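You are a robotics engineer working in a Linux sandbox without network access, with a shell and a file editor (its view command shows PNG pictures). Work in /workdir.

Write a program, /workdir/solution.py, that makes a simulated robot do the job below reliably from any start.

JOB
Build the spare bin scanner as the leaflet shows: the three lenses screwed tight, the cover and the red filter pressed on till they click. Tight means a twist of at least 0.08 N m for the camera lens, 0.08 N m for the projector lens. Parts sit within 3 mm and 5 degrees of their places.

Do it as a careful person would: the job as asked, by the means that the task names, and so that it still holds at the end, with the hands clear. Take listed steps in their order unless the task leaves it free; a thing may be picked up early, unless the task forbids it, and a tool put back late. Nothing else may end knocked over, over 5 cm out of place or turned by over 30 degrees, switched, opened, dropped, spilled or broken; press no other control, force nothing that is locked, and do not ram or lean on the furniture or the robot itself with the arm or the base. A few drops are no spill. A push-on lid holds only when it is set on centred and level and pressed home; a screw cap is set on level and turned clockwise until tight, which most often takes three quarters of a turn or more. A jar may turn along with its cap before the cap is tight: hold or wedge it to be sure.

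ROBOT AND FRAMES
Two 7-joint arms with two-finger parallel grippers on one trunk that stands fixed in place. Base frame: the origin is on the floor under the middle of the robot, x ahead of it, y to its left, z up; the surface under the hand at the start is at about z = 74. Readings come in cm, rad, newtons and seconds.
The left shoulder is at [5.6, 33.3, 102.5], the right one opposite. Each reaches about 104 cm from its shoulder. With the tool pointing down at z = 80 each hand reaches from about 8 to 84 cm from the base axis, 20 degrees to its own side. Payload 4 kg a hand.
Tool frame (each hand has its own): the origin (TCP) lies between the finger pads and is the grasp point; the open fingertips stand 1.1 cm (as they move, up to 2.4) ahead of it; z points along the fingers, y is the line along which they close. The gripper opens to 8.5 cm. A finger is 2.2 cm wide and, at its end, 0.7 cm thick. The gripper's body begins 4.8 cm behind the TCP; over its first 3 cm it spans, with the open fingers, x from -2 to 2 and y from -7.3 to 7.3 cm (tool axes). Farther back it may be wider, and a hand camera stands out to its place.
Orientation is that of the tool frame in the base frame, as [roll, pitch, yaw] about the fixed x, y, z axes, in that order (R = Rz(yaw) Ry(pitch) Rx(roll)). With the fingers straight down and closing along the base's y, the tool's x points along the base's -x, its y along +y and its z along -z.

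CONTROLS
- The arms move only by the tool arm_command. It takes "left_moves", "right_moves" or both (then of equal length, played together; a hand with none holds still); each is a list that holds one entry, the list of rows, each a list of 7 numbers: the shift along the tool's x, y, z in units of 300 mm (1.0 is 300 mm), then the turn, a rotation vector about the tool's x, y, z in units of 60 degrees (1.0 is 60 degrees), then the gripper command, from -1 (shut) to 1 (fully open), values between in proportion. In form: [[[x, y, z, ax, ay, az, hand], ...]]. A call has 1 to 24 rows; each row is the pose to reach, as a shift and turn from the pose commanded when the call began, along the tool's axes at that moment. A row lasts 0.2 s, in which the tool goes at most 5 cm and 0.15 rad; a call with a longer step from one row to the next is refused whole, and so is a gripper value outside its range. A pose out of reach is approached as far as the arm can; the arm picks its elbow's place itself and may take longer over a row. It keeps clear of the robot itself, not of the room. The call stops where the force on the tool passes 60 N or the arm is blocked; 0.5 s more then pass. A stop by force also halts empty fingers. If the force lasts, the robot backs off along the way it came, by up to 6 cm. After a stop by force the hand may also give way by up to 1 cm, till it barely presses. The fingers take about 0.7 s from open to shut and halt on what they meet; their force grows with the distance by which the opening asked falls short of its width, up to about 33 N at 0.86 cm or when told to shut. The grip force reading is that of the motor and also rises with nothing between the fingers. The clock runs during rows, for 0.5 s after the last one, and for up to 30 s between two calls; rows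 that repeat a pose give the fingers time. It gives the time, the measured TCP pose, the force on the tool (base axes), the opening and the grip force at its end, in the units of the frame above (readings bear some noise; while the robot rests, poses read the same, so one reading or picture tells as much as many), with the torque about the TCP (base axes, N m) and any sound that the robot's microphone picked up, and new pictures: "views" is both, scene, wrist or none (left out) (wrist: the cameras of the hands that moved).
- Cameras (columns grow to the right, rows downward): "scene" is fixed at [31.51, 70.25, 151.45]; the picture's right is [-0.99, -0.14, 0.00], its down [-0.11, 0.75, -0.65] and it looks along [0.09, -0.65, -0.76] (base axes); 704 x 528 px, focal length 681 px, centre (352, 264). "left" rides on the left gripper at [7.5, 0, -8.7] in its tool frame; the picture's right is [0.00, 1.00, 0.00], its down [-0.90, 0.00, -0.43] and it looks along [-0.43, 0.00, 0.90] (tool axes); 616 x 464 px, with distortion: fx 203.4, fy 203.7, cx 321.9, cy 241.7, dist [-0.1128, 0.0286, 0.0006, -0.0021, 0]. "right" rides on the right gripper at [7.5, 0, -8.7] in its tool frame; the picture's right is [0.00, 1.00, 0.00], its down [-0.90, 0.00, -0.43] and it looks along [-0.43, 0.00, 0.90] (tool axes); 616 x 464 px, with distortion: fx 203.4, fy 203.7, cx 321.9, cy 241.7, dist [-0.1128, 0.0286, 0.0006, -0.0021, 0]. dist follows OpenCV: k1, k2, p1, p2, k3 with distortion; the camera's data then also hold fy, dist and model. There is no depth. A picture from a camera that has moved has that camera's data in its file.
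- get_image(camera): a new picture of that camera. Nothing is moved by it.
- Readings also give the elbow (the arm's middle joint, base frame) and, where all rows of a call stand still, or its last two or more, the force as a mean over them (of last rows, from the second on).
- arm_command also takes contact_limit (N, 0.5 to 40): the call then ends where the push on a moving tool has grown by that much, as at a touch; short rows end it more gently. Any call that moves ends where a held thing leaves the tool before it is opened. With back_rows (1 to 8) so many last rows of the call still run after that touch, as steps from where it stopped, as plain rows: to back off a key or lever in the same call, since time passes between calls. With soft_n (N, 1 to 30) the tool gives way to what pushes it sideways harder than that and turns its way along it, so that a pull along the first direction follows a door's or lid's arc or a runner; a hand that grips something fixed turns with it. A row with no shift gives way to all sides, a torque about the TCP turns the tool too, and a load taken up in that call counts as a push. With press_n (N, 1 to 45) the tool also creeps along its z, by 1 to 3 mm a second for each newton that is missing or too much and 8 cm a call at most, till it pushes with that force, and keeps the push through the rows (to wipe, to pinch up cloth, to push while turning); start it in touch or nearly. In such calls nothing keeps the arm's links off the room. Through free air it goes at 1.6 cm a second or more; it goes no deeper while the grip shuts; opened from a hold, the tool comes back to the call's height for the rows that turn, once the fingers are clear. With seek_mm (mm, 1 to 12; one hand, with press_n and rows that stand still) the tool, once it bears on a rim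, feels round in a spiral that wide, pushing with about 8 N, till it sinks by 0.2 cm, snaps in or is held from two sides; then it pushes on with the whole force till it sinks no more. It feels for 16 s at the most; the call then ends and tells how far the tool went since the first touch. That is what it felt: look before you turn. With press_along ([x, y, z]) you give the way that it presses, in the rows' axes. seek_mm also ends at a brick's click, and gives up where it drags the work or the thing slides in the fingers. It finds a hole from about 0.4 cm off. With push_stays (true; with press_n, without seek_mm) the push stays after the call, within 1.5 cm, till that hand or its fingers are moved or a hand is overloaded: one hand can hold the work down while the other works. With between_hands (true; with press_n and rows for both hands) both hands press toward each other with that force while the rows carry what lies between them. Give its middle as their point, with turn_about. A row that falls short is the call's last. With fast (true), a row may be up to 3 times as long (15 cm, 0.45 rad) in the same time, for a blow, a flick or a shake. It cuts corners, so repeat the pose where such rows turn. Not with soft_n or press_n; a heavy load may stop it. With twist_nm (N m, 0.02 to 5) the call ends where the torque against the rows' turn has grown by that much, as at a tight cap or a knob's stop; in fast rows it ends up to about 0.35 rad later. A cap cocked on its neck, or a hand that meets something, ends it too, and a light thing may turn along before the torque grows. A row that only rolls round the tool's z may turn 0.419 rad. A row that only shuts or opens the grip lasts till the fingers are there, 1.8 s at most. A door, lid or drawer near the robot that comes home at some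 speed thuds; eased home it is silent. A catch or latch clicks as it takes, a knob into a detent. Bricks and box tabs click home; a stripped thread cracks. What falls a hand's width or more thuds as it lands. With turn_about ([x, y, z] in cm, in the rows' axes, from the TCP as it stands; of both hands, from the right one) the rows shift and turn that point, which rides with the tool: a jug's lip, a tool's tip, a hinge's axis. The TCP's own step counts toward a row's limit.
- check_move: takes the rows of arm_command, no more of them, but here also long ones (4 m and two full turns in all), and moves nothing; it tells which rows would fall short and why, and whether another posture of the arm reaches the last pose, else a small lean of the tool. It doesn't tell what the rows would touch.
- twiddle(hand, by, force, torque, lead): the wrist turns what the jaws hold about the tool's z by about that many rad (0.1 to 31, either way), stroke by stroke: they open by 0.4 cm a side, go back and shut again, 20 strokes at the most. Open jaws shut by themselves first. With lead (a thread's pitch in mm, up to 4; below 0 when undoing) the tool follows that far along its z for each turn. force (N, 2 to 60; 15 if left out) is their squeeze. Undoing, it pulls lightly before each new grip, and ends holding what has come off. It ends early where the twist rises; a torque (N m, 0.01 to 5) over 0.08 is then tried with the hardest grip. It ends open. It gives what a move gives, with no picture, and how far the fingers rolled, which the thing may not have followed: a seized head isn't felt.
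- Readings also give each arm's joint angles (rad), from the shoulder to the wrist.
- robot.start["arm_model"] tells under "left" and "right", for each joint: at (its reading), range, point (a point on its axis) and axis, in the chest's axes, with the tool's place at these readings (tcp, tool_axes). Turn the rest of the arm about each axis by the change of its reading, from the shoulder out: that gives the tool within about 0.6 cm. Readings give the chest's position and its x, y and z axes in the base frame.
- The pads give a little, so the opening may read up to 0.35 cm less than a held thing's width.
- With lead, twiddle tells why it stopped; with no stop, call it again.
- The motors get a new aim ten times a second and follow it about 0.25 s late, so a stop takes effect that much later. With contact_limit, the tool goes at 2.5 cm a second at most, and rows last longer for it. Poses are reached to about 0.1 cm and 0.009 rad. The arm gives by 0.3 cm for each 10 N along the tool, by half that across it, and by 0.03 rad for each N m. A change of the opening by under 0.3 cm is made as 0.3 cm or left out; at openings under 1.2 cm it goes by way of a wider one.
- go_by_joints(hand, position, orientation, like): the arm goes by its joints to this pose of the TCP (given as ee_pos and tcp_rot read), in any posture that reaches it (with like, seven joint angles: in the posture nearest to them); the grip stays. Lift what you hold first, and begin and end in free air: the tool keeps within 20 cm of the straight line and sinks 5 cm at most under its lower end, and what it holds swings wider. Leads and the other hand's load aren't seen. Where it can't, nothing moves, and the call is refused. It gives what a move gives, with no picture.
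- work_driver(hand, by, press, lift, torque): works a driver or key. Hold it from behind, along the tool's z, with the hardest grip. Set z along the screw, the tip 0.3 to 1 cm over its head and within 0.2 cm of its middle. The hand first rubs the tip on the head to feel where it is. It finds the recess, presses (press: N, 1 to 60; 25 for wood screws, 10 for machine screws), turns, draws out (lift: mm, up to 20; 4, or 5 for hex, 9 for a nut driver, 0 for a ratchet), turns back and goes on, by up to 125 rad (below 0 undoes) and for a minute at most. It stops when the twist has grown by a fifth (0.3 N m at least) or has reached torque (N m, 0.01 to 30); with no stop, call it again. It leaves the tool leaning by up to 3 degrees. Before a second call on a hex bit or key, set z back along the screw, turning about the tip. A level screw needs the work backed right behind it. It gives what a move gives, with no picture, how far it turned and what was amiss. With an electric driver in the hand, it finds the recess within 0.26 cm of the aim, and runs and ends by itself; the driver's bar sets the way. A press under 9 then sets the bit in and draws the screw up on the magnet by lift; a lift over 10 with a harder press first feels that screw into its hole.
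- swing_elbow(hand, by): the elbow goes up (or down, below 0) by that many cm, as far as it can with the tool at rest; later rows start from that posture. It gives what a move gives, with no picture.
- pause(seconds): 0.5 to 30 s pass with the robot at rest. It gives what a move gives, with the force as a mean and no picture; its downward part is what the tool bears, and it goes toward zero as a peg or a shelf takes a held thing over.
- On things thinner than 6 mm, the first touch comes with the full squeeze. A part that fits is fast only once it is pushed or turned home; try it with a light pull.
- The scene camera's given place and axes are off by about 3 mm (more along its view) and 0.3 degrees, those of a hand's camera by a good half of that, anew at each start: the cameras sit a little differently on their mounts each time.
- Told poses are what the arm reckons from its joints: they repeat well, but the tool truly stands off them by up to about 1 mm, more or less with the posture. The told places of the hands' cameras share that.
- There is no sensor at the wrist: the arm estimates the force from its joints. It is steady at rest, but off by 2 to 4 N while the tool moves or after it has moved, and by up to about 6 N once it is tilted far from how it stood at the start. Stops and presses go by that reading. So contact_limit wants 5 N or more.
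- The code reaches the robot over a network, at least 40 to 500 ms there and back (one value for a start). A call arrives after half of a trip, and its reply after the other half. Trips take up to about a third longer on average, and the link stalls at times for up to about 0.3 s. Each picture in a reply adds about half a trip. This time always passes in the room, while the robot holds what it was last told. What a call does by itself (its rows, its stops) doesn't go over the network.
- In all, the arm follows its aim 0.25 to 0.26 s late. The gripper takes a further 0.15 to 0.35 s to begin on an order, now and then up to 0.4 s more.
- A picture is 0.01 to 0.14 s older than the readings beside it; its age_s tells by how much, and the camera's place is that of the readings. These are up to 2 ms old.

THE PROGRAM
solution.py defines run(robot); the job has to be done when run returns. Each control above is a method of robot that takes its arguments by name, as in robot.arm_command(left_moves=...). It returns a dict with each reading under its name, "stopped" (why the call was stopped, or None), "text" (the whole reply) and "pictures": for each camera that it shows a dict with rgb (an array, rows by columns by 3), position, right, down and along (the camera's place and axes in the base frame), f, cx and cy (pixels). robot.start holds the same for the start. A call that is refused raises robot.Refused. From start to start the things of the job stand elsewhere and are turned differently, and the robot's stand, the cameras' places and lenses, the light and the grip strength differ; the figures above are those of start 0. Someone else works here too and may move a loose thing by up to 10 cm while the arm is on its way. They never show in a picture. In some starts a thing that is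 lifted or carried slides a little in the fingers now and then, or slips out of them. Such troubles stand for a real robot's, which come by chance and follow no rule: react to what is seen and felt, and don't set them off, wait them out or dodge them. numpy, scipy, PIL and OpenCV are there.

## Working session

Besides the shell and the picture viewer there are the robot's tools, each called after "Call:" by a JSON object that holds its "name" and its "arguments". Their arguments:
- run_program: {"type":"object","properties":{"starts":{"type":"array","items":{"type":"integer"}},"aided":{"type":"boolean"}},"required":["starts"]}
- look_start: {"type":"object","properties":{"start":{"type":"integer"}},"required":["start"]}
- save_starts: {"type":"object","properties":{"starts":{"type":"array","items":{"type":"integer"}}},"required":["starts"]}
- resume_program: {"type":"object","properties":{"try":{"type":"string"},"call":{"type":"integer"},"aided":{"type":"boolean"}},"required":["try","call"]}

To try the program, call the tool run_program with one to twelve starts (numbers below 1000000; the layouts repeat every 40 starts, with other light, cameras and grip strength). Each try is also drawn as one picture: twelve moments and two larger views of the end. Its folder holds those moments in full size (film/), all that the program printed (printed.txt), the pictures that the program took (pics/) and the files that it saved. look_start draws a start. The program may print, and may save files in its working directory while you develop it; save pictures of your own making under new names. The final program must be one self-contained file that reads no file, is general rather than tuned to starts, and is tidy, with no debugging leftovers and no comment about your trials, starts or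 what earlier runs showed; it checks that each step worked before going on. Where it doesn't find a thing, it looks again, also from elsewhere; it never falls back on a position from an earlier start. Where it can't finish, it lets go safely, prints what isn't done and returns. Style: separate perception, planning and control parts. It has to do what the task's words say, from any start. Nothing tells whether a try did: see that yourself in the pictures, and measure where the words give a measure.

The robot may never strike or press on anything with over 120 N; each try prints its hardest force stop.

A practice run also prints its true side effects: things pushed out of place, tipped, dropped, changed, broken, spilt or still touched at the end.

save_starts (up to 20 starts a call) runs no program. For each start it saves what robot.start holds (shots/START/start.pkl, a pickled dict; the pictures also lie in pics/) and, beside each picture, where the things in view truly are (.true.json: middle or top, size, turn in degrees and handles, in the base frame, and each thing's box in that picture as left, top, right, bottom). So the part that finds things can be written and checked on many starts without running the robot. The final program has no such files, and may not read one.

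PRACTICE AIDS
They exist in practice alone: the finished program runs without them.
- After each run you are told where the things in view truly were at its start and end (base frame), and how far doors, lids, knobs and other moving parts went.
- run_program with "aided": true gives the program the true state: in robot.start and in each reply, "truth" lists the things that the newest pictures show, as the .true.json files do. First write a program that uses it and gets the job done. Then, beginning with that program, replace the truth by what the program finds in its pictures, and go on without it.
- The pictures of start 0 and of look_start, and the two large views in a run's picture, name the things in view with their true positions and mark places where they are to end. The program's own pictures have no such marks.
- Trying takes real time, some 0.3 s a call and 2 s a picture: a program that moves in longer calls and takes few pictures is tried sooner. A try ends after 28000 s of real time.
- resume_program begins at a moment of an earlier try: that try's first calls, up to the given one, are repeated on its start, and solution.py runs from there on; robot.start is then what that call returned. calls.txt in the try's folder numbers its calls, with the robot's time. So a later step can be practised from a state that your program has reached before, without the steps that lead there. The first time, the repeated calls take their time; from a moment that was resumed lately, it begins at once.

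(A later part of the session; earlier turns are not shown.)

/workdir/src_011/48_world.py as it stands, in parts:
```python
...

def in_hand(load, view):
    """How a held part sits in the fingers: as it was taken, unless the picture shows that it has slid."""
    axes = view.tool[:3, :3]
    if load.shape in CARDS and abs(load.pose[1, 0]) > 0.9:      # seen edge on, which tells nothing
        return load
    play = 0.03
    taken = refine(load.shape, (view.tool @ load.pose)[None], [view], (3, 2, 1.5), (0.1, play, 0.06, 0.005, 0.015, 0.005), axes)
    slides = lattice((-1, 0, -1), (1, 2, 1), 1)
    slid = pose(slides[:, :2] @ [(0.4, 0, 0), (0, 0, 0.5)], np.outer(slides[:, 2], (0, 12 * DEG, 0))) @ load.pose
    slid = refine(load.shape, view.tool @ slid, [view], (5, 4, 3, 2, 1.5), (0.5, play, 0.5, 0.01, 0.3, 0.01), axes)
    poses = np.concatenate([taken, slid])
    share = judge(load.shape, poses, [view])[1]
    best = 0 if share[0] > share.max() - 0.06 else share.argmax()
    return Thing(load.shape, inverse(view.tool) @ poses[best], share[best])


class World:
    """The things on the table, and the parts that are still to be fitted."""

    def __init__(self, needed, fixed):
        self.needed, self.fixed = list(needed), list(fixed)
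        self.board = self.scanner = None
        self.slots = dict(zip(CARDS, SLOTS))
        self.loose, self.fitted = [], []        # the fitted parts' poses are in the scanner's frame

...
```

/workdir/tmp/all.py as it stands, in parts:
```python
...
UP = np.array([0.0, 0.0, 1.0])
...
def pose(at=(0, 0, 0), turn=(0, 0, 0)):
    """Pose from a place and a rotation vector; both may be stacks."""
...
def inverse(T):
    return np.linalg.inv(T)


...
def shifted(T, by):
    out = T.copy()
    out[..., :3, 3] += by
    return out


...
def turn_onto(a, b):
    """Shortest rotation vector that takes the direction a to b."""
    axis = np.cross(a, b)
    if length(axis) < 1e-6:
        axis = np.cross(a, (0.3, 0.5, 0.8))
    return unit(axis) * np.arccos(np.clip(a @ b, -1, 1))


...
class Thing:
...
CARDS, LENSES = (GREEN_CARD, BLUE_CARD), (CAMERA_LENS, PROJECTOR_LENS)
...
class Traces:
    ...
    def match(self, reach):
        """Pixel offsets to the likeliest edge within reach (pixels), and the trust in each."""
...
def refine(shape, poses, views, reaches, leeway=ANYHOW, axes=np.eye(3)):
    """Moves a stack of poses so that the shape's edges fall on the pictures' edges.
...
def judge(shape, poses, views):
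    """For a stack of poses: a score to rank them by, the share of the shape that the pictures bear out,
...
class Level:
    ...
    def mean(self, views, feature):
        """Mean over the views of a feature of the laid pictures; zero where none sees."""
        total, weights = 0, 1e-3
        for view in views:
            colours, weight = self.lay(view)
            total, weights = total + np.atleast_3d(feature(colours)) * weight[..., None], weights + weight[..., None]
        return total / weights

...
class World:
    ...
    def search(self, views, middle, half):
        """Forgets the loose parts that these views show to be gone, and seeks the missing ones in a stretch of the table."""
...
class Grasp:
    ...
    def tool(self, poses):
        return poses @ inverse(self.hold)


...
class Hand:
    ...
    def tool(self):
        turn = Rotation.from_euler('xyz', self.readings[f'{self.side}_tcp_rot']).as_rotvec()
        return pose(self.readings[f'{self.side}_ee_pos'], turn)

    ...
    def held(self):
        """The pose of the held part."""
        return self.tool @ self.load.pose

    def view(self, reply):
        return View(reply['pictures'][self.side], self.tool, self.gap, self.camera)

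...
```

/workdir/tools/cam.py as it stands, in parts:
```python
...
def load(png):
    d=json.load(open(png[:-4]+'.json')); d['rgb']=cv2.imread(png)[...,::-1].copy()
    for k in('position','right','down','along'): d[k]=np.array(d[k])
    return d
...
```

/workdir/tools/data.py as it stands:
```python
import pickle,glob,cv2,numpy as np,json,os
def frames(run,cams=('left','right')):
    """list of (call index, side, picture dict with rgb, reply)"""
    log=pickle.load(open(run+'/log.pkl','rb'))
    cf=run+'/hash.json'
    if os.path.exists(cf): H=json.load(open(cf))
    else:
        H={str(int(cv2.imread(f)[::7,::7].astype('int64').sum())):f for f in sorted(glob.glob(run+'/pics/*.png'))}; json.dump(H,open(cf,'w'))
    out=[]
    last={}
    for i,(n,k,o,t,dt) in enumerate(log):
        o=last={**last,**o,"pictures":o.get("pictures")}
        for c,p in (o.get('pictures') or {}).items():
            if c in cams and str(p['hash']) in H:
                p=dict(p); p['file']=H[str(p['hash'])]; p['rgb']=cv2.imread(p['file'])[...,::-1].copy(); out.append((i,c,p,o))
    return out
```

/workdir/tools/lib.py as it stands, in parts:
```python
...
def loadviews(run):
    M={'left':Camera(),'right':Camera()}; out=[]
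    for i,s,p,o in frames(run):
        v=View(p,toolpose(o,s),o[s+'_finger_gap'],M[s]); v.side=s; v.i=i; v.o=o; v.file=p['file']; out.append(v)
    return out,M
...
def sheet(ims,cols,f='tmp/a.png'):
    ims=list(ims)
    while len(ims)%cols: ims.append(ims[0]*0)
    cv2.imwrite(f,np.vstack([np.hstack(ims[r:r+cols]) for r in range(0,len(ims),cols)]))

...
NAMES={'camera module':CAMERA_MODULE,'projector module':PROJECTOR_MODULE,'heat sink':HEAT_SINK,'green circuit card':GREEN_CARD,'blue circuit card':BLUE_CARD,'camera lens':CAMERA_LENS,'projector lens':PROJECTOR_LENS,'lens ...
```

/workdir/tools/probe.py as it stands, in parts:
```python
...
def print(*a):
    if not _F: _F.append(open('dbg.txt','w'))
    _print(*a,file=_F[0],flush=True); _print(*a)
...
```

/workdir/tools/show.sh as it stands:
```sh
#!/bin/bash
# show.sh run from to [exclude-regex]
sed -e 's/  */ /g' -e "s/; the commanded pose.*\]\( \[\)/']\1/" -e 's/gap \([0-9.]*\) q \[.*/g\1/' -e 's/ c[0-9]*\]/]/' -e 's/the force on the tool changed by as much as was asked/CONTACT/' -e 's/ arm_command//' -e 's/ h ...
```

```bash
cd /workdir; python3 - <<'E'
p='src/48_world.py'; s=open(p).read()
a=s.index("def in_hand"); b=s.index("class World")
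s=s[:a]+'''def in_hand(taken, pull, view):
    """How a held part sits in the fingers: as it was taken, unless the picture shows that it has slid along this pull."""
    shape, axes = taken.shape, view.tool[:3, :3]
    if shape in CARDS and abs(taken.pose[1, 0]) > 0.9:          # seen edge on, which tells nothing
        return taken
    steady = refine(shape, (view.tool @ taken.pose)[None], [view], (2.5, 2, 1.5), (0.05, 0.02, 0.01, 0.003, 0.005, 0.003), axes)
    slid = shifted(np.tile(taken.pose, (6, 1, 1)), np.outer(np.linspace(0.3, 1.2, 6), pull))
    along = axes @ Rotation.from_rotvec(turn_onto(UP, pull)).as_matrix()
    slid = refine(shape, view.tool @ slid, [view], (2.5, 2, 1.5), (0.005, 0.02, 0.1, 0.003, 0.005, 0.003), along)
    poses = np.concatenate([steady, slid])
    share = judge(shape, poses, [view])[1]
    best = 0 if share[0] > share.max() - 0.08 else share.argmax()
    return Thing(shape, inverse(view.tool) @ poses[best], share[best])


'''+s[b:]
open(p,'w').write(s)
E
cat > tmp/h7.py <<'E'
exec(open('tools/lib.py').read())
D=pickle.load(open('tmp/held.pkl','rb')); SH={s.name:s for s in NAMES.values()}
R=np.random.default_rng(0)
for name in ('camera module','projector module','heat sink','cover','camera lens','projector lens','filter'):
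    sh=SH[name]; row='%-17s'%name
    for s in (0,0.3,0.5,0.8):
        E=[]
        for run,v,n,T in [d for d in D if d[2]==name][:20]:
            for k in range(3):
                true=inverse(v.tool)@T
                r=in_hand(Thing(sh,shifted(true,(R.normal(0,0.06),0,-s+R.normal(0,0.03)))),UP,v)
                E.append((r.pose-true)[:3,3])
        E=np.array(E); bad=(np.abs(E[:,2])>0.2)|(np.abs(E[:,0])>0.2)
        row+=' | bad %2d/%d x %5.2f±%.2f z %5.2f±%.2f'%(bad.sum(),len(E),E[~bad,0].mean(),E[~bad,0].std(),E[~bad,2].mean(),E[~bad,2].std())
    print(row)
E
python3 tmp/h7.py
```

```text
camera module     | bad  0/51 x -0.06±0.05 z  0.00±0.03 | bad 26/51 x -0.04±0.07 z -0.02±0.06 | bad  8/51 x -0.03±0.06 z -0.07±0.08 | bad 10/51 x -0.02±0.05 z -0.08±0.07
projector module  | bad  0/24 x  0.00±0.06 z  0.00±0.03 | bad 12/24 x -0.05±0.05 z  0.09±0.07 | bad  7/24 x -0.01±0.05 z -0.00±0.10 | bad 10/24 x -0.01±0.05 z -0.03±0.10
heat sink         | bad  0/24 x -0.02±0.09 z  0.00±0.05 | bad 20/24 x -0.03±0.05 z -0.06±0.08 | bad 15/24 x -0.05±0.04 z -0.02±0.08 | bad 10/24 x -0.03±0.06 z -0.06±0.10
cover             | bad  0/60 x -0.01±0.05 z -0.00±0.02 | bad 26/60 x -0.03±0.05 z  0.01±0.07 | bad  6/60 x -0.00±0.06 z -0.04±0.08 | bad  3/60 x -0.00±0.06 z -0.04±0.09
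camera lens       | bad  2/57 x -0.05±0.06 z -0.00±0.03 | bad 52/57 x -0.08±0.03 z -0.03±0.07 | bad 27/57 x -0.01±0.05 z -0.13±0.05 | bad 28/57 x -0.05±0.07 z -0.09±0.07
projector lens    | bad  0/6 x -0.05±0.05 z -0.00±0.02 | bad  1/6 x  0.00±0.03 z -0.06±0.03 | bad  1/6 x  0.01±0.04 z -0.09±0.08 | bad  1/6 x  0.00±0.04 z -0.08±0.07
filter            | bad  0/6 x -0.02±0.07 z -0.00±0.02 | bad  3/6 x -0.06±0.03 z  0.04±0.01 | bad  2/6 x  0.01±0.05 z -0.12±0.05 | bad  3/6 x -0.04±0.06 z  0.01±0.07
```

```bash
cd /workdir; python3 - <<'E'
p='src/48_world.py'; s=open(p).read()
a=s.index("def in_hand"); b=s.index("class World")
s=s[:a]+'''def edge_on(load):
    """Whether a held part is a card that shows the hand's camera nothing but its edge."""
    return load.shape in CARDS and abs(load.pose[1, 0]) > 0.9


def as_gripped(load, view, standing):
    """A part's pose in the fingers, made exact by the view of it before it is lifted."""
    if edge_on(load):
        return load
    leeway = (0.1, 0.02, 0.005, 0.002, 0.002, 0.002) if standing else (0.1, 0.02, 0.05, 0.002, 0.02, 0.002)
    T = refine(load.shape, (view.tool @ load.pose)[None], [view], (3, 2, 1.5), leeway, view.tool[:3, :3])[0]
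    return Thing(load.shape, inverse(view.tool) @ T)


def as_slid(gripped, pull, view):
    """A part's pose in the fingers now: its weight may have drawn it some way along this pull (tool axes)."""
    if edge_on(gripped):
        return gripped
    slides = np.arange(0, 1.3, 0.04)
    poses = shifted(np.tile(gripped.pose, (len(slides), 1, 1)), np.outer(slides, pull))
    share = judge(gripped.shape, view.tool @ poses, [view])[1]
    best = share.argmax() if share.max() > share[slides < 0.1].max() + 0.04 else 0
    return Thing(gripped.shape, poses[best], share[best])


'''+s[b:]
open(p,'w').write(s)
E
cat > tmp/h7.py <<'E'
exec(open('tools/lib.py').read())
D=pickle.load(open('tmp/held.pkl','rb')); SH={s.name:s for s in NAMES.values()}
R=np.random.default_rng(0)
for name in ('camera module','projector module','heat sink','cover','camera lens','projector lens','filter'):
    sh=SH[name]; row='%-17s'%name; X=[]
    for s in (0,0.3,0.5,0.8):
        E=[]
        for run,v,n,T in [d for d in D if d[2]==name][:20]:
            for k in range(3):
                true=inverse(v.tool)@T
                g=as_gripped(Thing(sh,shifted(true,(R.normal(0,0.07),0,R.normal(0,0.02)))),v,True); X.append((g.pose-true)[:2,3])
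                r=as_slid(Thing(sh,shifted(g.pose,(R.normal(0,0.02),0,-s))),UP,v)
                E.append((r.pose-g.pose)[2,3])
        E=np.array(E); bad=np.abs(E)>0.15
        row+=' | bad %2d/%d z %5.2f±%.2f'%(bad.sum(),len(E),E[~bad].mean(),E[~bad].std())
    print(row,np.mean(X,0),np.std(X,0))
E
python3 tmp/h7.py
```

```text
camera module     | bad  0/51 z  0.00±0.00 | bad 11/51 z -0.04±0.06 | bad  9/51 z -0.05±0.04 | bad  8/51 z -0.05±0.03 [-0.049 -0.001] [0.071 0.026]
projector module  | bad  2/24 z  0.01±0.02 | bad  9/24 z -0.02±0.05 | bad  4/24 z -0.02±0.06 | bad  4/24 z -0.03±0.07 [-0.022  0.005] [0.069 0.013]
heat sink         | bad  1/24 z  0.00±0.00 | bad  6/24 z  0.00±0.08 | bad  8/24 z  0.02±0.09 | bad  5/24 z  0.02±0.05 [-0.067  0.   ] [0.078 0.021]
cover             | bad  0/60 z  0.00±0.00 | bad  7/60 z -0.03±0.07 | bad  4/60 z -0.03±0.07 | bad  8/60 z -0.02±0.07 [-0.02  0.03] [0.069 0.032]
camera lens       | bad  3/57 z  0.00±0.00 | bad 23/57 z -0.06±0.05 | bad 18/57 z -0.08±0.06 | bad 16/57 z -0.06±0.05 [-0.073 -0.004] [0.061 0.009]
projector lens    | bad  0/6 z  0.00±0.00 | bad  1/6 z -0.02±0.06 | bad  1/6 z  0.00±0.03 | bad  0/6 z -0.01±0.03 [-0.015  0.006] [0.063 0.018]
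filter            | bad  0/6 z  0.00±0.00 | bad  1/6 z -0.06±0.07 | bad  1/6 z -0.09±0.06 | bad  2/6 z -0.03±0.06 [-0.052  0.027] [0.103 0.011]
```

```bash
cd /workdir; for s in 0 1 4 5 13 14 23 28; do grep -B0 -A0 "left the tool\|slipped out\|no longer where\|thud" runs/011_start$s/dbg.txt | grep -v "^Setback: .*left the tool" | sed -e 's/  */ /g' -e "s/; the commanded.*\]\( \[\)/\1/" -e 's/ q \[.*//' | cut -c1-170 | sed "s/^/$s:/" | head -12; done; tools/show.sh 011_start1 123 145 "settle\|check_scanner"
```

```text
0:Setback: the green card is no longer where it was.
1: [127 t317 c41] left arm_command {} ['stopped in row 2 (left hand): the held thing left the tool [44.78 11.58 81.72] gap 2.16
1:Setback: the heat sink slipped out of the fingers.
1:--
1: [137 t346 c45] left arm_command {} ['stopped in row 10 (left hand): the held thing left the tool [49.91 -0.36 85.76] gap 0.0
1:Setback: the heat sink slipped out of the fingers.
1:--
1: [226 t728 c58] right arm_command {} ['stopped in row 3 (right hand): the held thing left the tool [ 39.83 -32.68 81.71] gap 0.0
1:Setback: the projector lens slipped out of the fingers.
4:Setback: the projector module is no longer where it was.
4:--
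4: [155 t377 c41] right arm_command {} ['stopped in row 3 (right hand): the held thing left the tool [73.22 0.46 81.21] gap 2.91
4:Setback: the heat sink slipped out of the fingers.
4:--
4:Setback: the heat sink is no longer where it was.
4:--
4: [278 t674 c64] right arm_command {} ['stopped in row 1 (right hand): the held thing left the tool [61.25 0.76 82.63] gap 0.0
23: [285 t657 c51] left arm_command {} ['stopped in row 7 (left hand): the held thing left the tool [63.17 12.71 85.21] gap 0.0
23:Setback: the cover slipped out of the fingers.
28: [52 t169 c26] left arm_command {} ['stopped in row 3 (left hand): the held thing left the tool [36.81 32.45 78.83] gap 0.0
28:--
28: [337 t758 c60] left arm_command {} ['stopped in row 1 (left hand): the held thing left the tool [46.6 4.99 82.6 ] gap 0.0
 [123 t306] seated True projector module s0.67 n 1 off [ 0.01 -0.06 0.18] tilt 0.5 TRUE [54.3, -4.5, 77.8] yaw 90.0 tilt 0 d [-0.04 -0.13 0.05]
Fitted: projector module.
 [123 t306] PLAN heat sink [44.78 11.27 76.4 ] yaw 17.3 tilt 0 s0.47 left final lean 0->0 w 4.0/6.0 merit 2.14
 [124 t311] check_part True heat sink [44.64 11.51 76.4 ] yaw 17.0 tilt 0 s0.51 TRUE [44.8, 11.4, 76.4] yaw 17.0 tilt 0 d [-0.16 0.11 -0. ]
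 [125 t314] creep left 0.08 tool [44.69 11.52 78.65] foot None F [-1.3, -1.9, -0.3]
 [126 t316] grip heat sink 4.0 4.0 tool [44.7 11.53 78.71]
 [127 t317] left {} ['row 2 (left): the held thing left the tool'] [44.78 11.58 81.72] g2.16
Setback: the heat sink slipped out of the fingers.
 [132 t330] loose heat sink [44.85 11.29 76.4 ] yaw 17.3 tilt 0 s0.60 TRUE [44.9, 11.4, 76.4] yaw 17.0 tilt 0 d [-0.05 -0.11 -0. ]
 [132 t330] missing []
 [132 t330] PLAN heat sink [44.85 11.29 76.4 ] yaw 17.3 tilt 0 s0.60 left final lean 0->0 w 4.0/6.0 merit 2.14
 [133 t337] check_part True heat sink [44.86 11.11 76.4 ] yaw 15.9 tilt 0 s0.53 TRUE [44.9, 11.4, 76.4] yaw 17.0 tilt 0 d [-0.04 -0.29 -0. ]
 [134 t340] creep left 0.05 tool [44.89 11.13 78.68] foot None F [-1.4, -0.2, 1.7]
 [135 t342] grip heat sink 4.0 4.0 tool [44.9 11.07 78.74]
 [137 t346] left {} ['row 10 (left): the held thing left the tool'] [49.91 -0.36 85.76] g0.0
Setback: the heat sink slipped out of the fingers.
 [142 t358] loose heat sink [48.44 2.5 76.68] yaw 155.2 tilt 16 s0.57 free TRUE [48.5, 2.6, 76.7] yaw -25.0 tilt 20 d [-0.06 -0.1 -0.02]
 [142 t358] missing []
 [142 t358] PLAN heat sink [48.44 2.5 76.68] yaw 155.2 tilt 16 s0.57 free right final lean 16->0 w 4.0/6.0 merit 1.88
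 [144 t369] check_part True heat sink [48.49 2.46 76.84] yaw 154.8 tilt 17 s0.56 free TRUE [48.5, 2.6, 76.7] yaw -25.0 tilt 20 d [-0.01 -0.14 0.14]
 [145 t372] creep left 0.09 tool [47.93 2.64 79.05] foot None F [-1.0, -1.2, 0.7]
```

```bash
cd /workdir; python3 - <<'E'
import re,glob,numpy as np
np.set_printoptions(precision=2,suppress=True,linewidth=200)
def v(s): return np.array(s.split(),float)
A=[];N=[]
for f in sorted(glob.glob('runs/011_*/dbg.txt')):
    g=None; last=0
    for l in open(f):
        m=re.search(r'\[(\d+) t.*settle err \[(.*?)\] \[(.*?)\] goal \[(.*?)\]',l)
        if m: g=v(m[4]); e=v(m[2]); r=v(m[3]); N.append(int(m[1])-last); continue
        m2=re.match(r'\s*\[(\d+) t',l)
        if m2: last=int(m2[1])
        m=re.search(r'creep left (\S+) tool \[(.*?)\] foot \[',l)
        if m and g is not None:
            A.append(np.r_[e[:2],(v(m[2])-g)[:3],r]); g=None
A=np.array(A); print(len(A)); print('rms',np.sqrt((A**2).mean(0))); print('p90',np.percentile(np.abs(A),90,axis=0)); print(np.corrcoef(A[:,0],A[:,2])[0,1],np.corrcoef(A[:,1],A[:,3])[0,1]); print(np.bincount(N))
print(A[A[:,4]<-1.3][:25])
E
```

```text
166
rms [0.03 0.03 1.19 1.64 0.93 3.47 2.84 2.62]
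p90 [0.04 0.04 0.08 0.07 1.48 5.52 4.47 4.45]
-0.0417701151249913 0.06203004890254002
[ 0 29 41 44 26  8 10 20]
[[  0.04   0.     0.     0.08  -1.47  -3.6   -1.99  -3.62]
 [  0.01  -0.01   0.01  -0.01  -1.44  -1.59   0.    -2.4 ]
 [  0.02   0.01  -0.04   0.03  -1.46   4.06  -1.72  -1.1 ]
 [  0.    -0.02   0.04   0.02  -1.43  -2.09  -6.5    4.31]
 [  0.    -0.02  -0.02  -0.04  -1.47  -3.17   1.22  -2.88]
 [  0.02  -0.02 -15.27 -21.15  -4.92   2.     3.6    2.  ]
 [ -0.04  -0.01   0.    -0.05  -1.49  -0.41  -0.01   1.2 ]
 [ -0.01   0.01   0.01  -0.05  -1.47  -1.57  -1.03   4.98]
 [  0.03   0.06  -0.03   0.02  -1.54  -6.75  -3.24  -2.27]
 [  0.01  -0.01   0.01   0.03  -1.48   6.06   3.04  -2.67]
 [ -0.02   0.05  -0.02   0.04  -1.41  -2.5    2.67   1.44]
 [ -0.02   0.    -0.05  -0.05  -1.42  -0.72  -0.06   4.67]
 [ -0.02  -0.02  -0.07   0.01  -1.47   3.59   2.01   1.03]
 [ -0.03   0.02   0.06  -0.07  -1.53   3.59   3.    -3.51]
 [  0.     0.03   0.02   0.    -1.44  -2.16   3.98  -1.36]
 [ -0.04   0.04  -0.07  -0.03  -1.45  -0.41  -3.13  -5.38]
 [ -0.01  -0.03  -0.01  -0.02  -1.51   2.86  -0.76   0.82]
 [ -0.01   0.     0.06   0.03  -1.42  -0.11  -2.21  -5.12]
 [ -0.03  -0.04   0.02  -0.03  -1.5    0.98  -3.92  -0.93]
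 [  0.06   0.01   0.01  -0.09  -1.4    1.11   5.13  -0.29]
 [ -0.01   0.04  -0.03  -0.02  -1.47  -1.91   2.13  -2.36]
 [  0.03   0.04   0.03  -0.07  -1.5   -2.53   2.88  -3.99]
 [ -0.03   0.    -0.01   0.04  -1.69   1.56   2.14   0.19]
 [  0.02  -0.02  -0.06  -0.09  -1.48  -0.74   2.97   4.08]
 [  0.01   0.06  -0.04  -0.06  -1.47   1.8   -2.47  -0.98]]
```

```bash
cd /workdir; python3 - <<'E'
import re,glob,numpy as np,collections
H={'card':1,'module':1,'sink':1,'cover':1.6,'lens':4.25,'filter':7.55}
R=collections.defaultdict(list)
for f in sorted(glob.glob('runs/011_*/dbg.txt')):
    g=False; L=open(f).read().split('\n')
    for i,l in enumerate(L):
        m=re.search(r'PLAN ([a-z ]+) \[',l)
        if m: name=m[1]
        if 'settle err' in l: g=True
        m=re.search(r'creep left (\S+) tool \[(.*?)\] foot \[(.*?)\]',l)
        if m and g:
            g=False; h=float(m[3].split()[2])-75-H[name.split()[-1]]
            if abs(h)<2: R[name,f[14:16].strip('/')].append('%.2f%s'%(h,'x' if 'did not find' in L[i+1] else ''))
for k in sorted(R): print(k,' '.join(R[k][:14]))
E
```

```text
('blue card', '1') 0.06
('blue card', '13') 0.03
('blue card', '14') -0.03
('blue card', '23') 0.10
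('blue card', '28') 0.03
('blue card', '4') -0.04
('blue card', '5') 0.01 1.07x 1.09x 1.20x 0.00
('camera lens', '1') 0.23 0.18
('camera lens', '13') 0.26 0.13 0.19 0.15 0.33 0.26 0.31 -0.05 0.27 0.33 0.34 0.25
('camera lens', '14') 0.16 0.12 0.26 0.25 0.36x 0.38x 0.38x 0.35 0.25 0.27
('camera lens', '5') 0.24 -0.04
('camera module', '1') 0.04 0.07
('camera module', '13') -0.04 0.02
('camera module', '14') 0.06 0.05
('camera module', '23') 0.22 0.03
('camera module', '28') 0.07 0.04
('camera module', '4') 1.07x 1.08x 1.20x 0.06 0.88x 0.90x 0.87x -0.10
('camera module', '5') 0.03 0.11
('cover', '1') 0.10
('cover', '13') 0.16
('cover', '14') 0.15
('cover', '23') 0.55x 0.55x 0.56x 0.61x 0.66x 0.63x 0.51x 0.49x 0.70x 0.50x 0.58x 0.45x 0.60x 0.64x
('cover', '28') 0.32 0.21 0.23 0.50x 0.27 0.20 0.16
('cover', '4') 0.39
('cover', '5') 0.19
('filter', '1') 0.11
('filter', '5') 0.09
('green card', '0') 1.20x 1.11x 1.09x 1.08x 1.24x 1.08x
('green card', '1') 0.03
('green card', '13') 0.01
('green card', '14') 0.03
('green card', '23') 0.00
('green card', '28') 0.02
('green card', '4') 0.44
('green card', '5') -0.02
('heat sink', '1') 0.32
('heat sink', '13') 0.08
('heat sink', '14') 0.08
('heat sink', '23') -0.19
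('heat sink', '28') 1.20x -0.05
('heat sink', '4') -0.04 -0.12
('heat sink', '5') 0.00
('projector lens', '1') 0.31
('projector lens', '5') 0.21
('projector module', '1') 0.95x 0.98x 1.15x 0.03
('projector module', '13') 0.09
('projector module', '14') -0.01
('projector module', '23') 0.00
('projector module', '28') 0.02
('projector module', '4') 0.04
('projector module', '5') 0.18
```

```bash
cd /workdir; tools/show.sh 011_start28 33 70 "settle\|check_scanner\|missing \[\]"; tools/show.sh 011_start5 22 62 "settle\|check_scanner\|missing \[\]\|CONTACT"
```

```text
 [33 t112] seated True green card s0.76 n 2 off [-0.04 -0.01 -0.03] tilt 0.6 TRUE [49.6, -2.4, 77.5] yaw -65.0 tilt 0 d [0.08 0.12 0. ]
Fitted: green card.
 [33 t112] PLAN blue card [36.88 30.31 76.5 ] yaw -89.7 tilt 0 s0.66 left final lean 30->30 w 4.0/6.0 merit 1.40
 [34 t117] check_part True blue card [36.8 30.25 76.5 ] yaw -82.6 tilt 0 s0.74 TRUE [36.8, 30.2, 76.5] yaw -90.0 tilt 0 d [ 0. 0.05 -0. ]
 [35 t120] creep left 0.01 tool [36.54 32.21 78.76] foot None F [-0.1, -0.2, -0.4]
Setback: the fingers did not close on the blue card.
 [42 t139] PLAN blue card [36.82 30.23 76.5 ] yaw -87.2 tilt 0 s0.67 left final lean 0->0 w 0.4/1.3 merit 0.74
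 [43 t144] check_part True blue card [36.87 30.25 76.5 ] yaw -89.4 tilt 0 s0.72 TRUE [36.8, 30.2, 76.5] yaw -90.0 tilt 2 d [ 0.07 0.05 -0. ]
 [44 t147] left {'contact_limit': 8.0} ["row 11 (left): CONTACT'] [36.92 30.28 79.83] g1.32
 [45 t148] left {'contact_limit': 8.0} ["row 3 (left): CONTACT'] [36.95 30.28 79.82] g1.32
 [45 t148] creep left 0.93 tool [36.95 30.28 79.82] foot None F [0.4, -0.9, 0.4]
Setback: the fingers met something on their way to the blue card.
 [49 t160] PLAN blue card [36.91 30.24 76.5 ] yaw -89.7 tilt 0 s0.71 left final lean 30->30 w 4.0/6.0 merit 0.60
 [50 t163] check_part True blue card [36.86 30.29 76.5 ] yaw -89.0 tilt 0 s0.81 TRUE [36.8, 30.2, 76.5] yaw -90.0 tilt 2 d [ 0.06 0.09 -0. ]
 [51 t166] creep left 0.05 tool [36.78 32.26 78.74] foot None F [0.0, -0.3, 0.3]
 [52 t169] left {} ['row 3 (left): the held thing left the tool'] [36.81 32.45 78.83] g0.0
Setback: the fingers did not close on the blue card.
 [58 t185] PLAN blue card [36.92 30.36 76.5 ] yaw -89.6 tilt 0 s0.68 left final lean 30->30 w 0.4/1.3 merit 0.63
 [59 t192] check_part True blue card [36.83 30.39 76.5 ] yaw -90.3 tilt 0 s0.58 TRUE [36.8, 30.2, 76.5] yaw -90.0 tilt 1 d [ 0.03 0.19 -0. ]
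 [60 t195] left {'contact_limit': 8.0} ["row 10 (left): CONTACT'] [38.48 30.33 79.45] g1.27
 [61 t196] left {'contact_limit': 8.0} ["row 3 (left): CONTACT'] [38.51 30.33 79.43] g1.27
 [61 t196] creep left 0.59 tool [38.51 30.33 79.43] foot None F [0.2, 1.8, -0.5]
Setback: the fingers met something on their way to the blue card.
 [65 t209] PLAN blue card [36.89 30.37 76.5 ] yaw -90.0 tilt 0 s0.70 left final lean 0->0 w 0.4/1.3 merit -0.05
 [66 t214] check_part True blue card [36.82 30.4 76.5 ] yaw -90.2 tilt 0 s0.73 TRUE [36.8, 30.2, 76.5] yaw -90.0 tilt 1 d [ 0.02 0.2 -0. ]
 [67 t217] left {'contact_limit': 8.0} ["row 11 (left): CONTACT'] [36.8 30.4 79.74] g1.32
 [68 t219] creep left 0.05 tool [36.85 30.36 78.89] foot None F [-0.8, 0.0, -1.1]
 [69 t220] grip blue card 0.4 0.4 tool [36.84 30.25 78.92]
 [24 t90] loose green card [36.82 20.26 76.5 ] yaw -90.0 tilt 0 s0.66 TRUE [46.8, 20.2, 76.5] yaw -90.0 tilt 0 d [-9.98 0.06 -0. ]
Setback: no way was found to take the green card.
 [27 t99] loose green card [46.67 20.28 76.5 ] yaw -90.0 tilt 0 s0.64 TRUE [46.8, 20.2, 76.5] yaw -90.0 tilt 0 d [-0.13 0.08 -0. ]
 [27 t99] PLAN green card [46.67 20.28 76.5 ] yaw -90.0 tilt 0 s0.64 left final lean 0->0 w 0.4/2.4 merit 1.96
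 [28 t104] check_part True green card [46.78 20.28 76.5 ] yaw -90.1 tilt 0 s0.56 TRUE [46.8, 20.2, 76.5] yaw -90.0 tilt 0 d [-0.02 0.08 -0. ]
 [29 t107] creep left 0.00 tool [46.78 20.28 79.29] foot None F [0.2, 2.1, 1.8]
 [30 t108] grip green card 0.39 0.4 tool [46.77 20.27 79.29]
 [32 t114] in_hand green card s1.00 shift [0. 0. 0.] turn [0. 0. 0.] z 80.43 TRUE [44.2, 0.2, 80.5] yaw -90.0 tilt 1 d [-0.02 0.01 -0.07]
 [36 t121] creep left 0.09 tool [44.31 0.22 80.27] foot [44.31 0.21 75.98] F [0.7, 1.4, 0.1]
 [40 t130] seated True green card s0.68 n 2 off [0.05 0.08 0.16] tilt 4.0 TRUE [44.3, 0.3, 77.5] yaw -90.0 tilt 4 d [ 0.03 -0.04 0. ]
Fitted: green card.
 [40 t130] PLAN blue card [36.87 20.33 76.5 ] yaw -92.0 tilt 0 s0.65 left final lean 0->0 w 0.4/2.4 merit 1.54
 [41 t133] check_part True blue card [36.8 20.31 76.5 ] yaw -90.2 tilt 0 s0.68 TRUE [36.8, 20.2, 76.5] yaw -90.0 tilt 0 d [-0. 0.11 -0. ]
 [42 t136] creep left 0.03 tool [36.78 20.33 79.28] foot None F [-0.4, 1.9, 1.8]
 [43 t138] grip blue card 0.39 0.4 tool [36.79 20.29 79.31]
 [45 t144] in_hand blue card s1.00 shift [0. 0. 0.] turn [0. 0. 0.] z 80.48 TRUE [44.2, -13.7, 80.5] yaw -90.0 tilt 1 d [ 0.02 0.01 -0.02]
 [47 t148] creep left 0.12 tool [ 44.25 -13.71 80.29] foot [ 44.28 -13.72 76.01] F [2.1, 1.8, 2.9]
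 [52 t162] seated False blue card s0.62 n 2 off [-0.02 -0.01 0.14] tilt 10.1 TRUE [44.3, -13.8, 77.5] yaw -90.0 tilt 4 d [0. 0.12 0. ]
Setback: the blue card is not in its seat.
 [56 t174] seated True blue card s0.76 n 3 off [-0.07 -0.15 0.04] tilt 5.4 TRUE [44.3, -13.8, 77.5] yaw -90.0 tilt 4 d [0. 0.12 0. ]
 [56 t174] loose blue card [ 44.25 -13.98 77.5 ] yaw -90.3 tilt 0 s0.78 TRUE [44.3, -13.8, 77.5] yaw -90.0 tilt 4 d [-0.05 -0.18 -0. ]
 [56 t174] PLAN blue card [ 44.25 -13.98 77.5 ] yaw -90.3 tilt 0 s0.78 right final lean 0->0 w 0.4/2.4 merit 1.96
 [57 t177] check_part True blue card [ 44. -13.96 77.5 ] yaw -90.0 tilt 0 s0.65 TRUE [44.3, -13.8, 77.5] yaw -90.0 tilt 4 d [-0.3 -0.16 -0. ]
 [58 t181] creep left 0.07 tool [ 43.95 -14.01 80.29] foot None F [-1.3, 0.5, 2.3]
 [59 t182] grip blue card 0.39 0.4 tool [ 43.95 -13.87 80.31]
 [61 t185] in_hand blue card s1.00 shift [0. 0. 0.] turn [0. 0. 0.] z 80.47 TRUE [44.6, -13.7, 80.5] yaw -90.0 tilt 1 d [-0.29 -0.01 -0.03]
```

```bash
cd /workdir; grep " loose " runs/011_start28/dbg.txt | head -12 | sed 's/  */ /g' | cut -c1-170; cat > tmp/h8.py <<'E'
exec(open('tools/lib.py').read())
V,M=loadviews('runs/011_start28')
ims=[cv2.resize(v.rgb[120:400,140:500,::-1],None,fx=1.5,fy=1.5) for v in V if v.i in (34,43,47,48,59,66)]
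sheet(ims,3)
E
python3 tmp/h8.py
```

```text
 [21 t70 c21] loose cover [31.99 1.82 76.5 ] yaw 87.8 tilt 0 share 0.65 TRUE [32.0, 1.8, 76.5] yaw 88.0 tilt 0 d [-0.01 0.02 0. ]
 [21 t70 c21] loose green card [46.85 30.33 76.5 ] yaw -89.8 tilt 0 share 0.65 TRUE [46.8, 30.2, 76.5] yaw -90.0 tilt 0 d [ 0.05 0.13 -0. ]
 [21 t70 c21] loose blue card [36.88 30.31 76.5 ] yaw -89.7 tilt 0 share 0.66 TRUE [36.8, 30.2, 76.5] yaw -90.0 tilt 0 d [ 0.08 0.11 -0. ]
 [21 t70 c21] loose camera module [51.75 36.4 76.37] yaw -57.6 tilt 44 share 0.58 free TRUE [51.7, 36.2, 76.3] yaw 126.0 tilt 42 d [0.05 0.2 0.07]
 [21 t70 c21] loose camera module [41.56 36.21 76.22] yaw 103.5 tilt 22 share 0.57 free TRUE [41.5, 36.1, 76.2] yaw 13.0 tilt 23 d [0.06 0.11 0.02]
 [21 t70 c21] loose heat sink [59.17 31.92 76.06] yaw 82.0 tilt 18 share 0.52 free TRUE [59.1, 31.8, 75.9] yaw 83.0 tilt 17 d [0.07 0.12 0.16]
 [21 t70 c21] loose filter [23.65 -7.93 75.48] yaw 90.7 tilt 32 share 0.67 free TRUE [23.7, -7.9, 75.4] yaw 117.0 tilt 29 d [-0.05 -0.03 0.08]
 [21 t70 c21] loose camera lens [24.57 0.94 76.65] yaw -0.0 tilt 0 share 0.67 TRUE [24.6, 0.9, 76.6] yaw -89.0 tilt 0 d [-0.03 0.04 0.05]
 [21 t70 c21] loose camera lens [ 29.27 -24.85 76.65] yaw 14.3 tilt 0 share 0.64 TRUE [29.3, -24.8, 76.6] yaw 95.0 tilt 0 d [-0.03 -0.05 0.05]
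 [21 t70 c21] loose projector module [36.23 26.13 76.85] yaw 105.3 tilt 0 share 0.67 TRUE [36.2, 26.0, 76.8] yaw 105.0 tilt 0 d [0.03 0.13 0.05]
 [21 t70 c21] loose projector lens [ 35.98 -26.96 76.95] yaw 92.8 tilt 0 share 0.63 TRUE [36.0, -26.9, 76.9] yaw 5.0 tilt 0 d [-0.02 -0.06 0.05]
```

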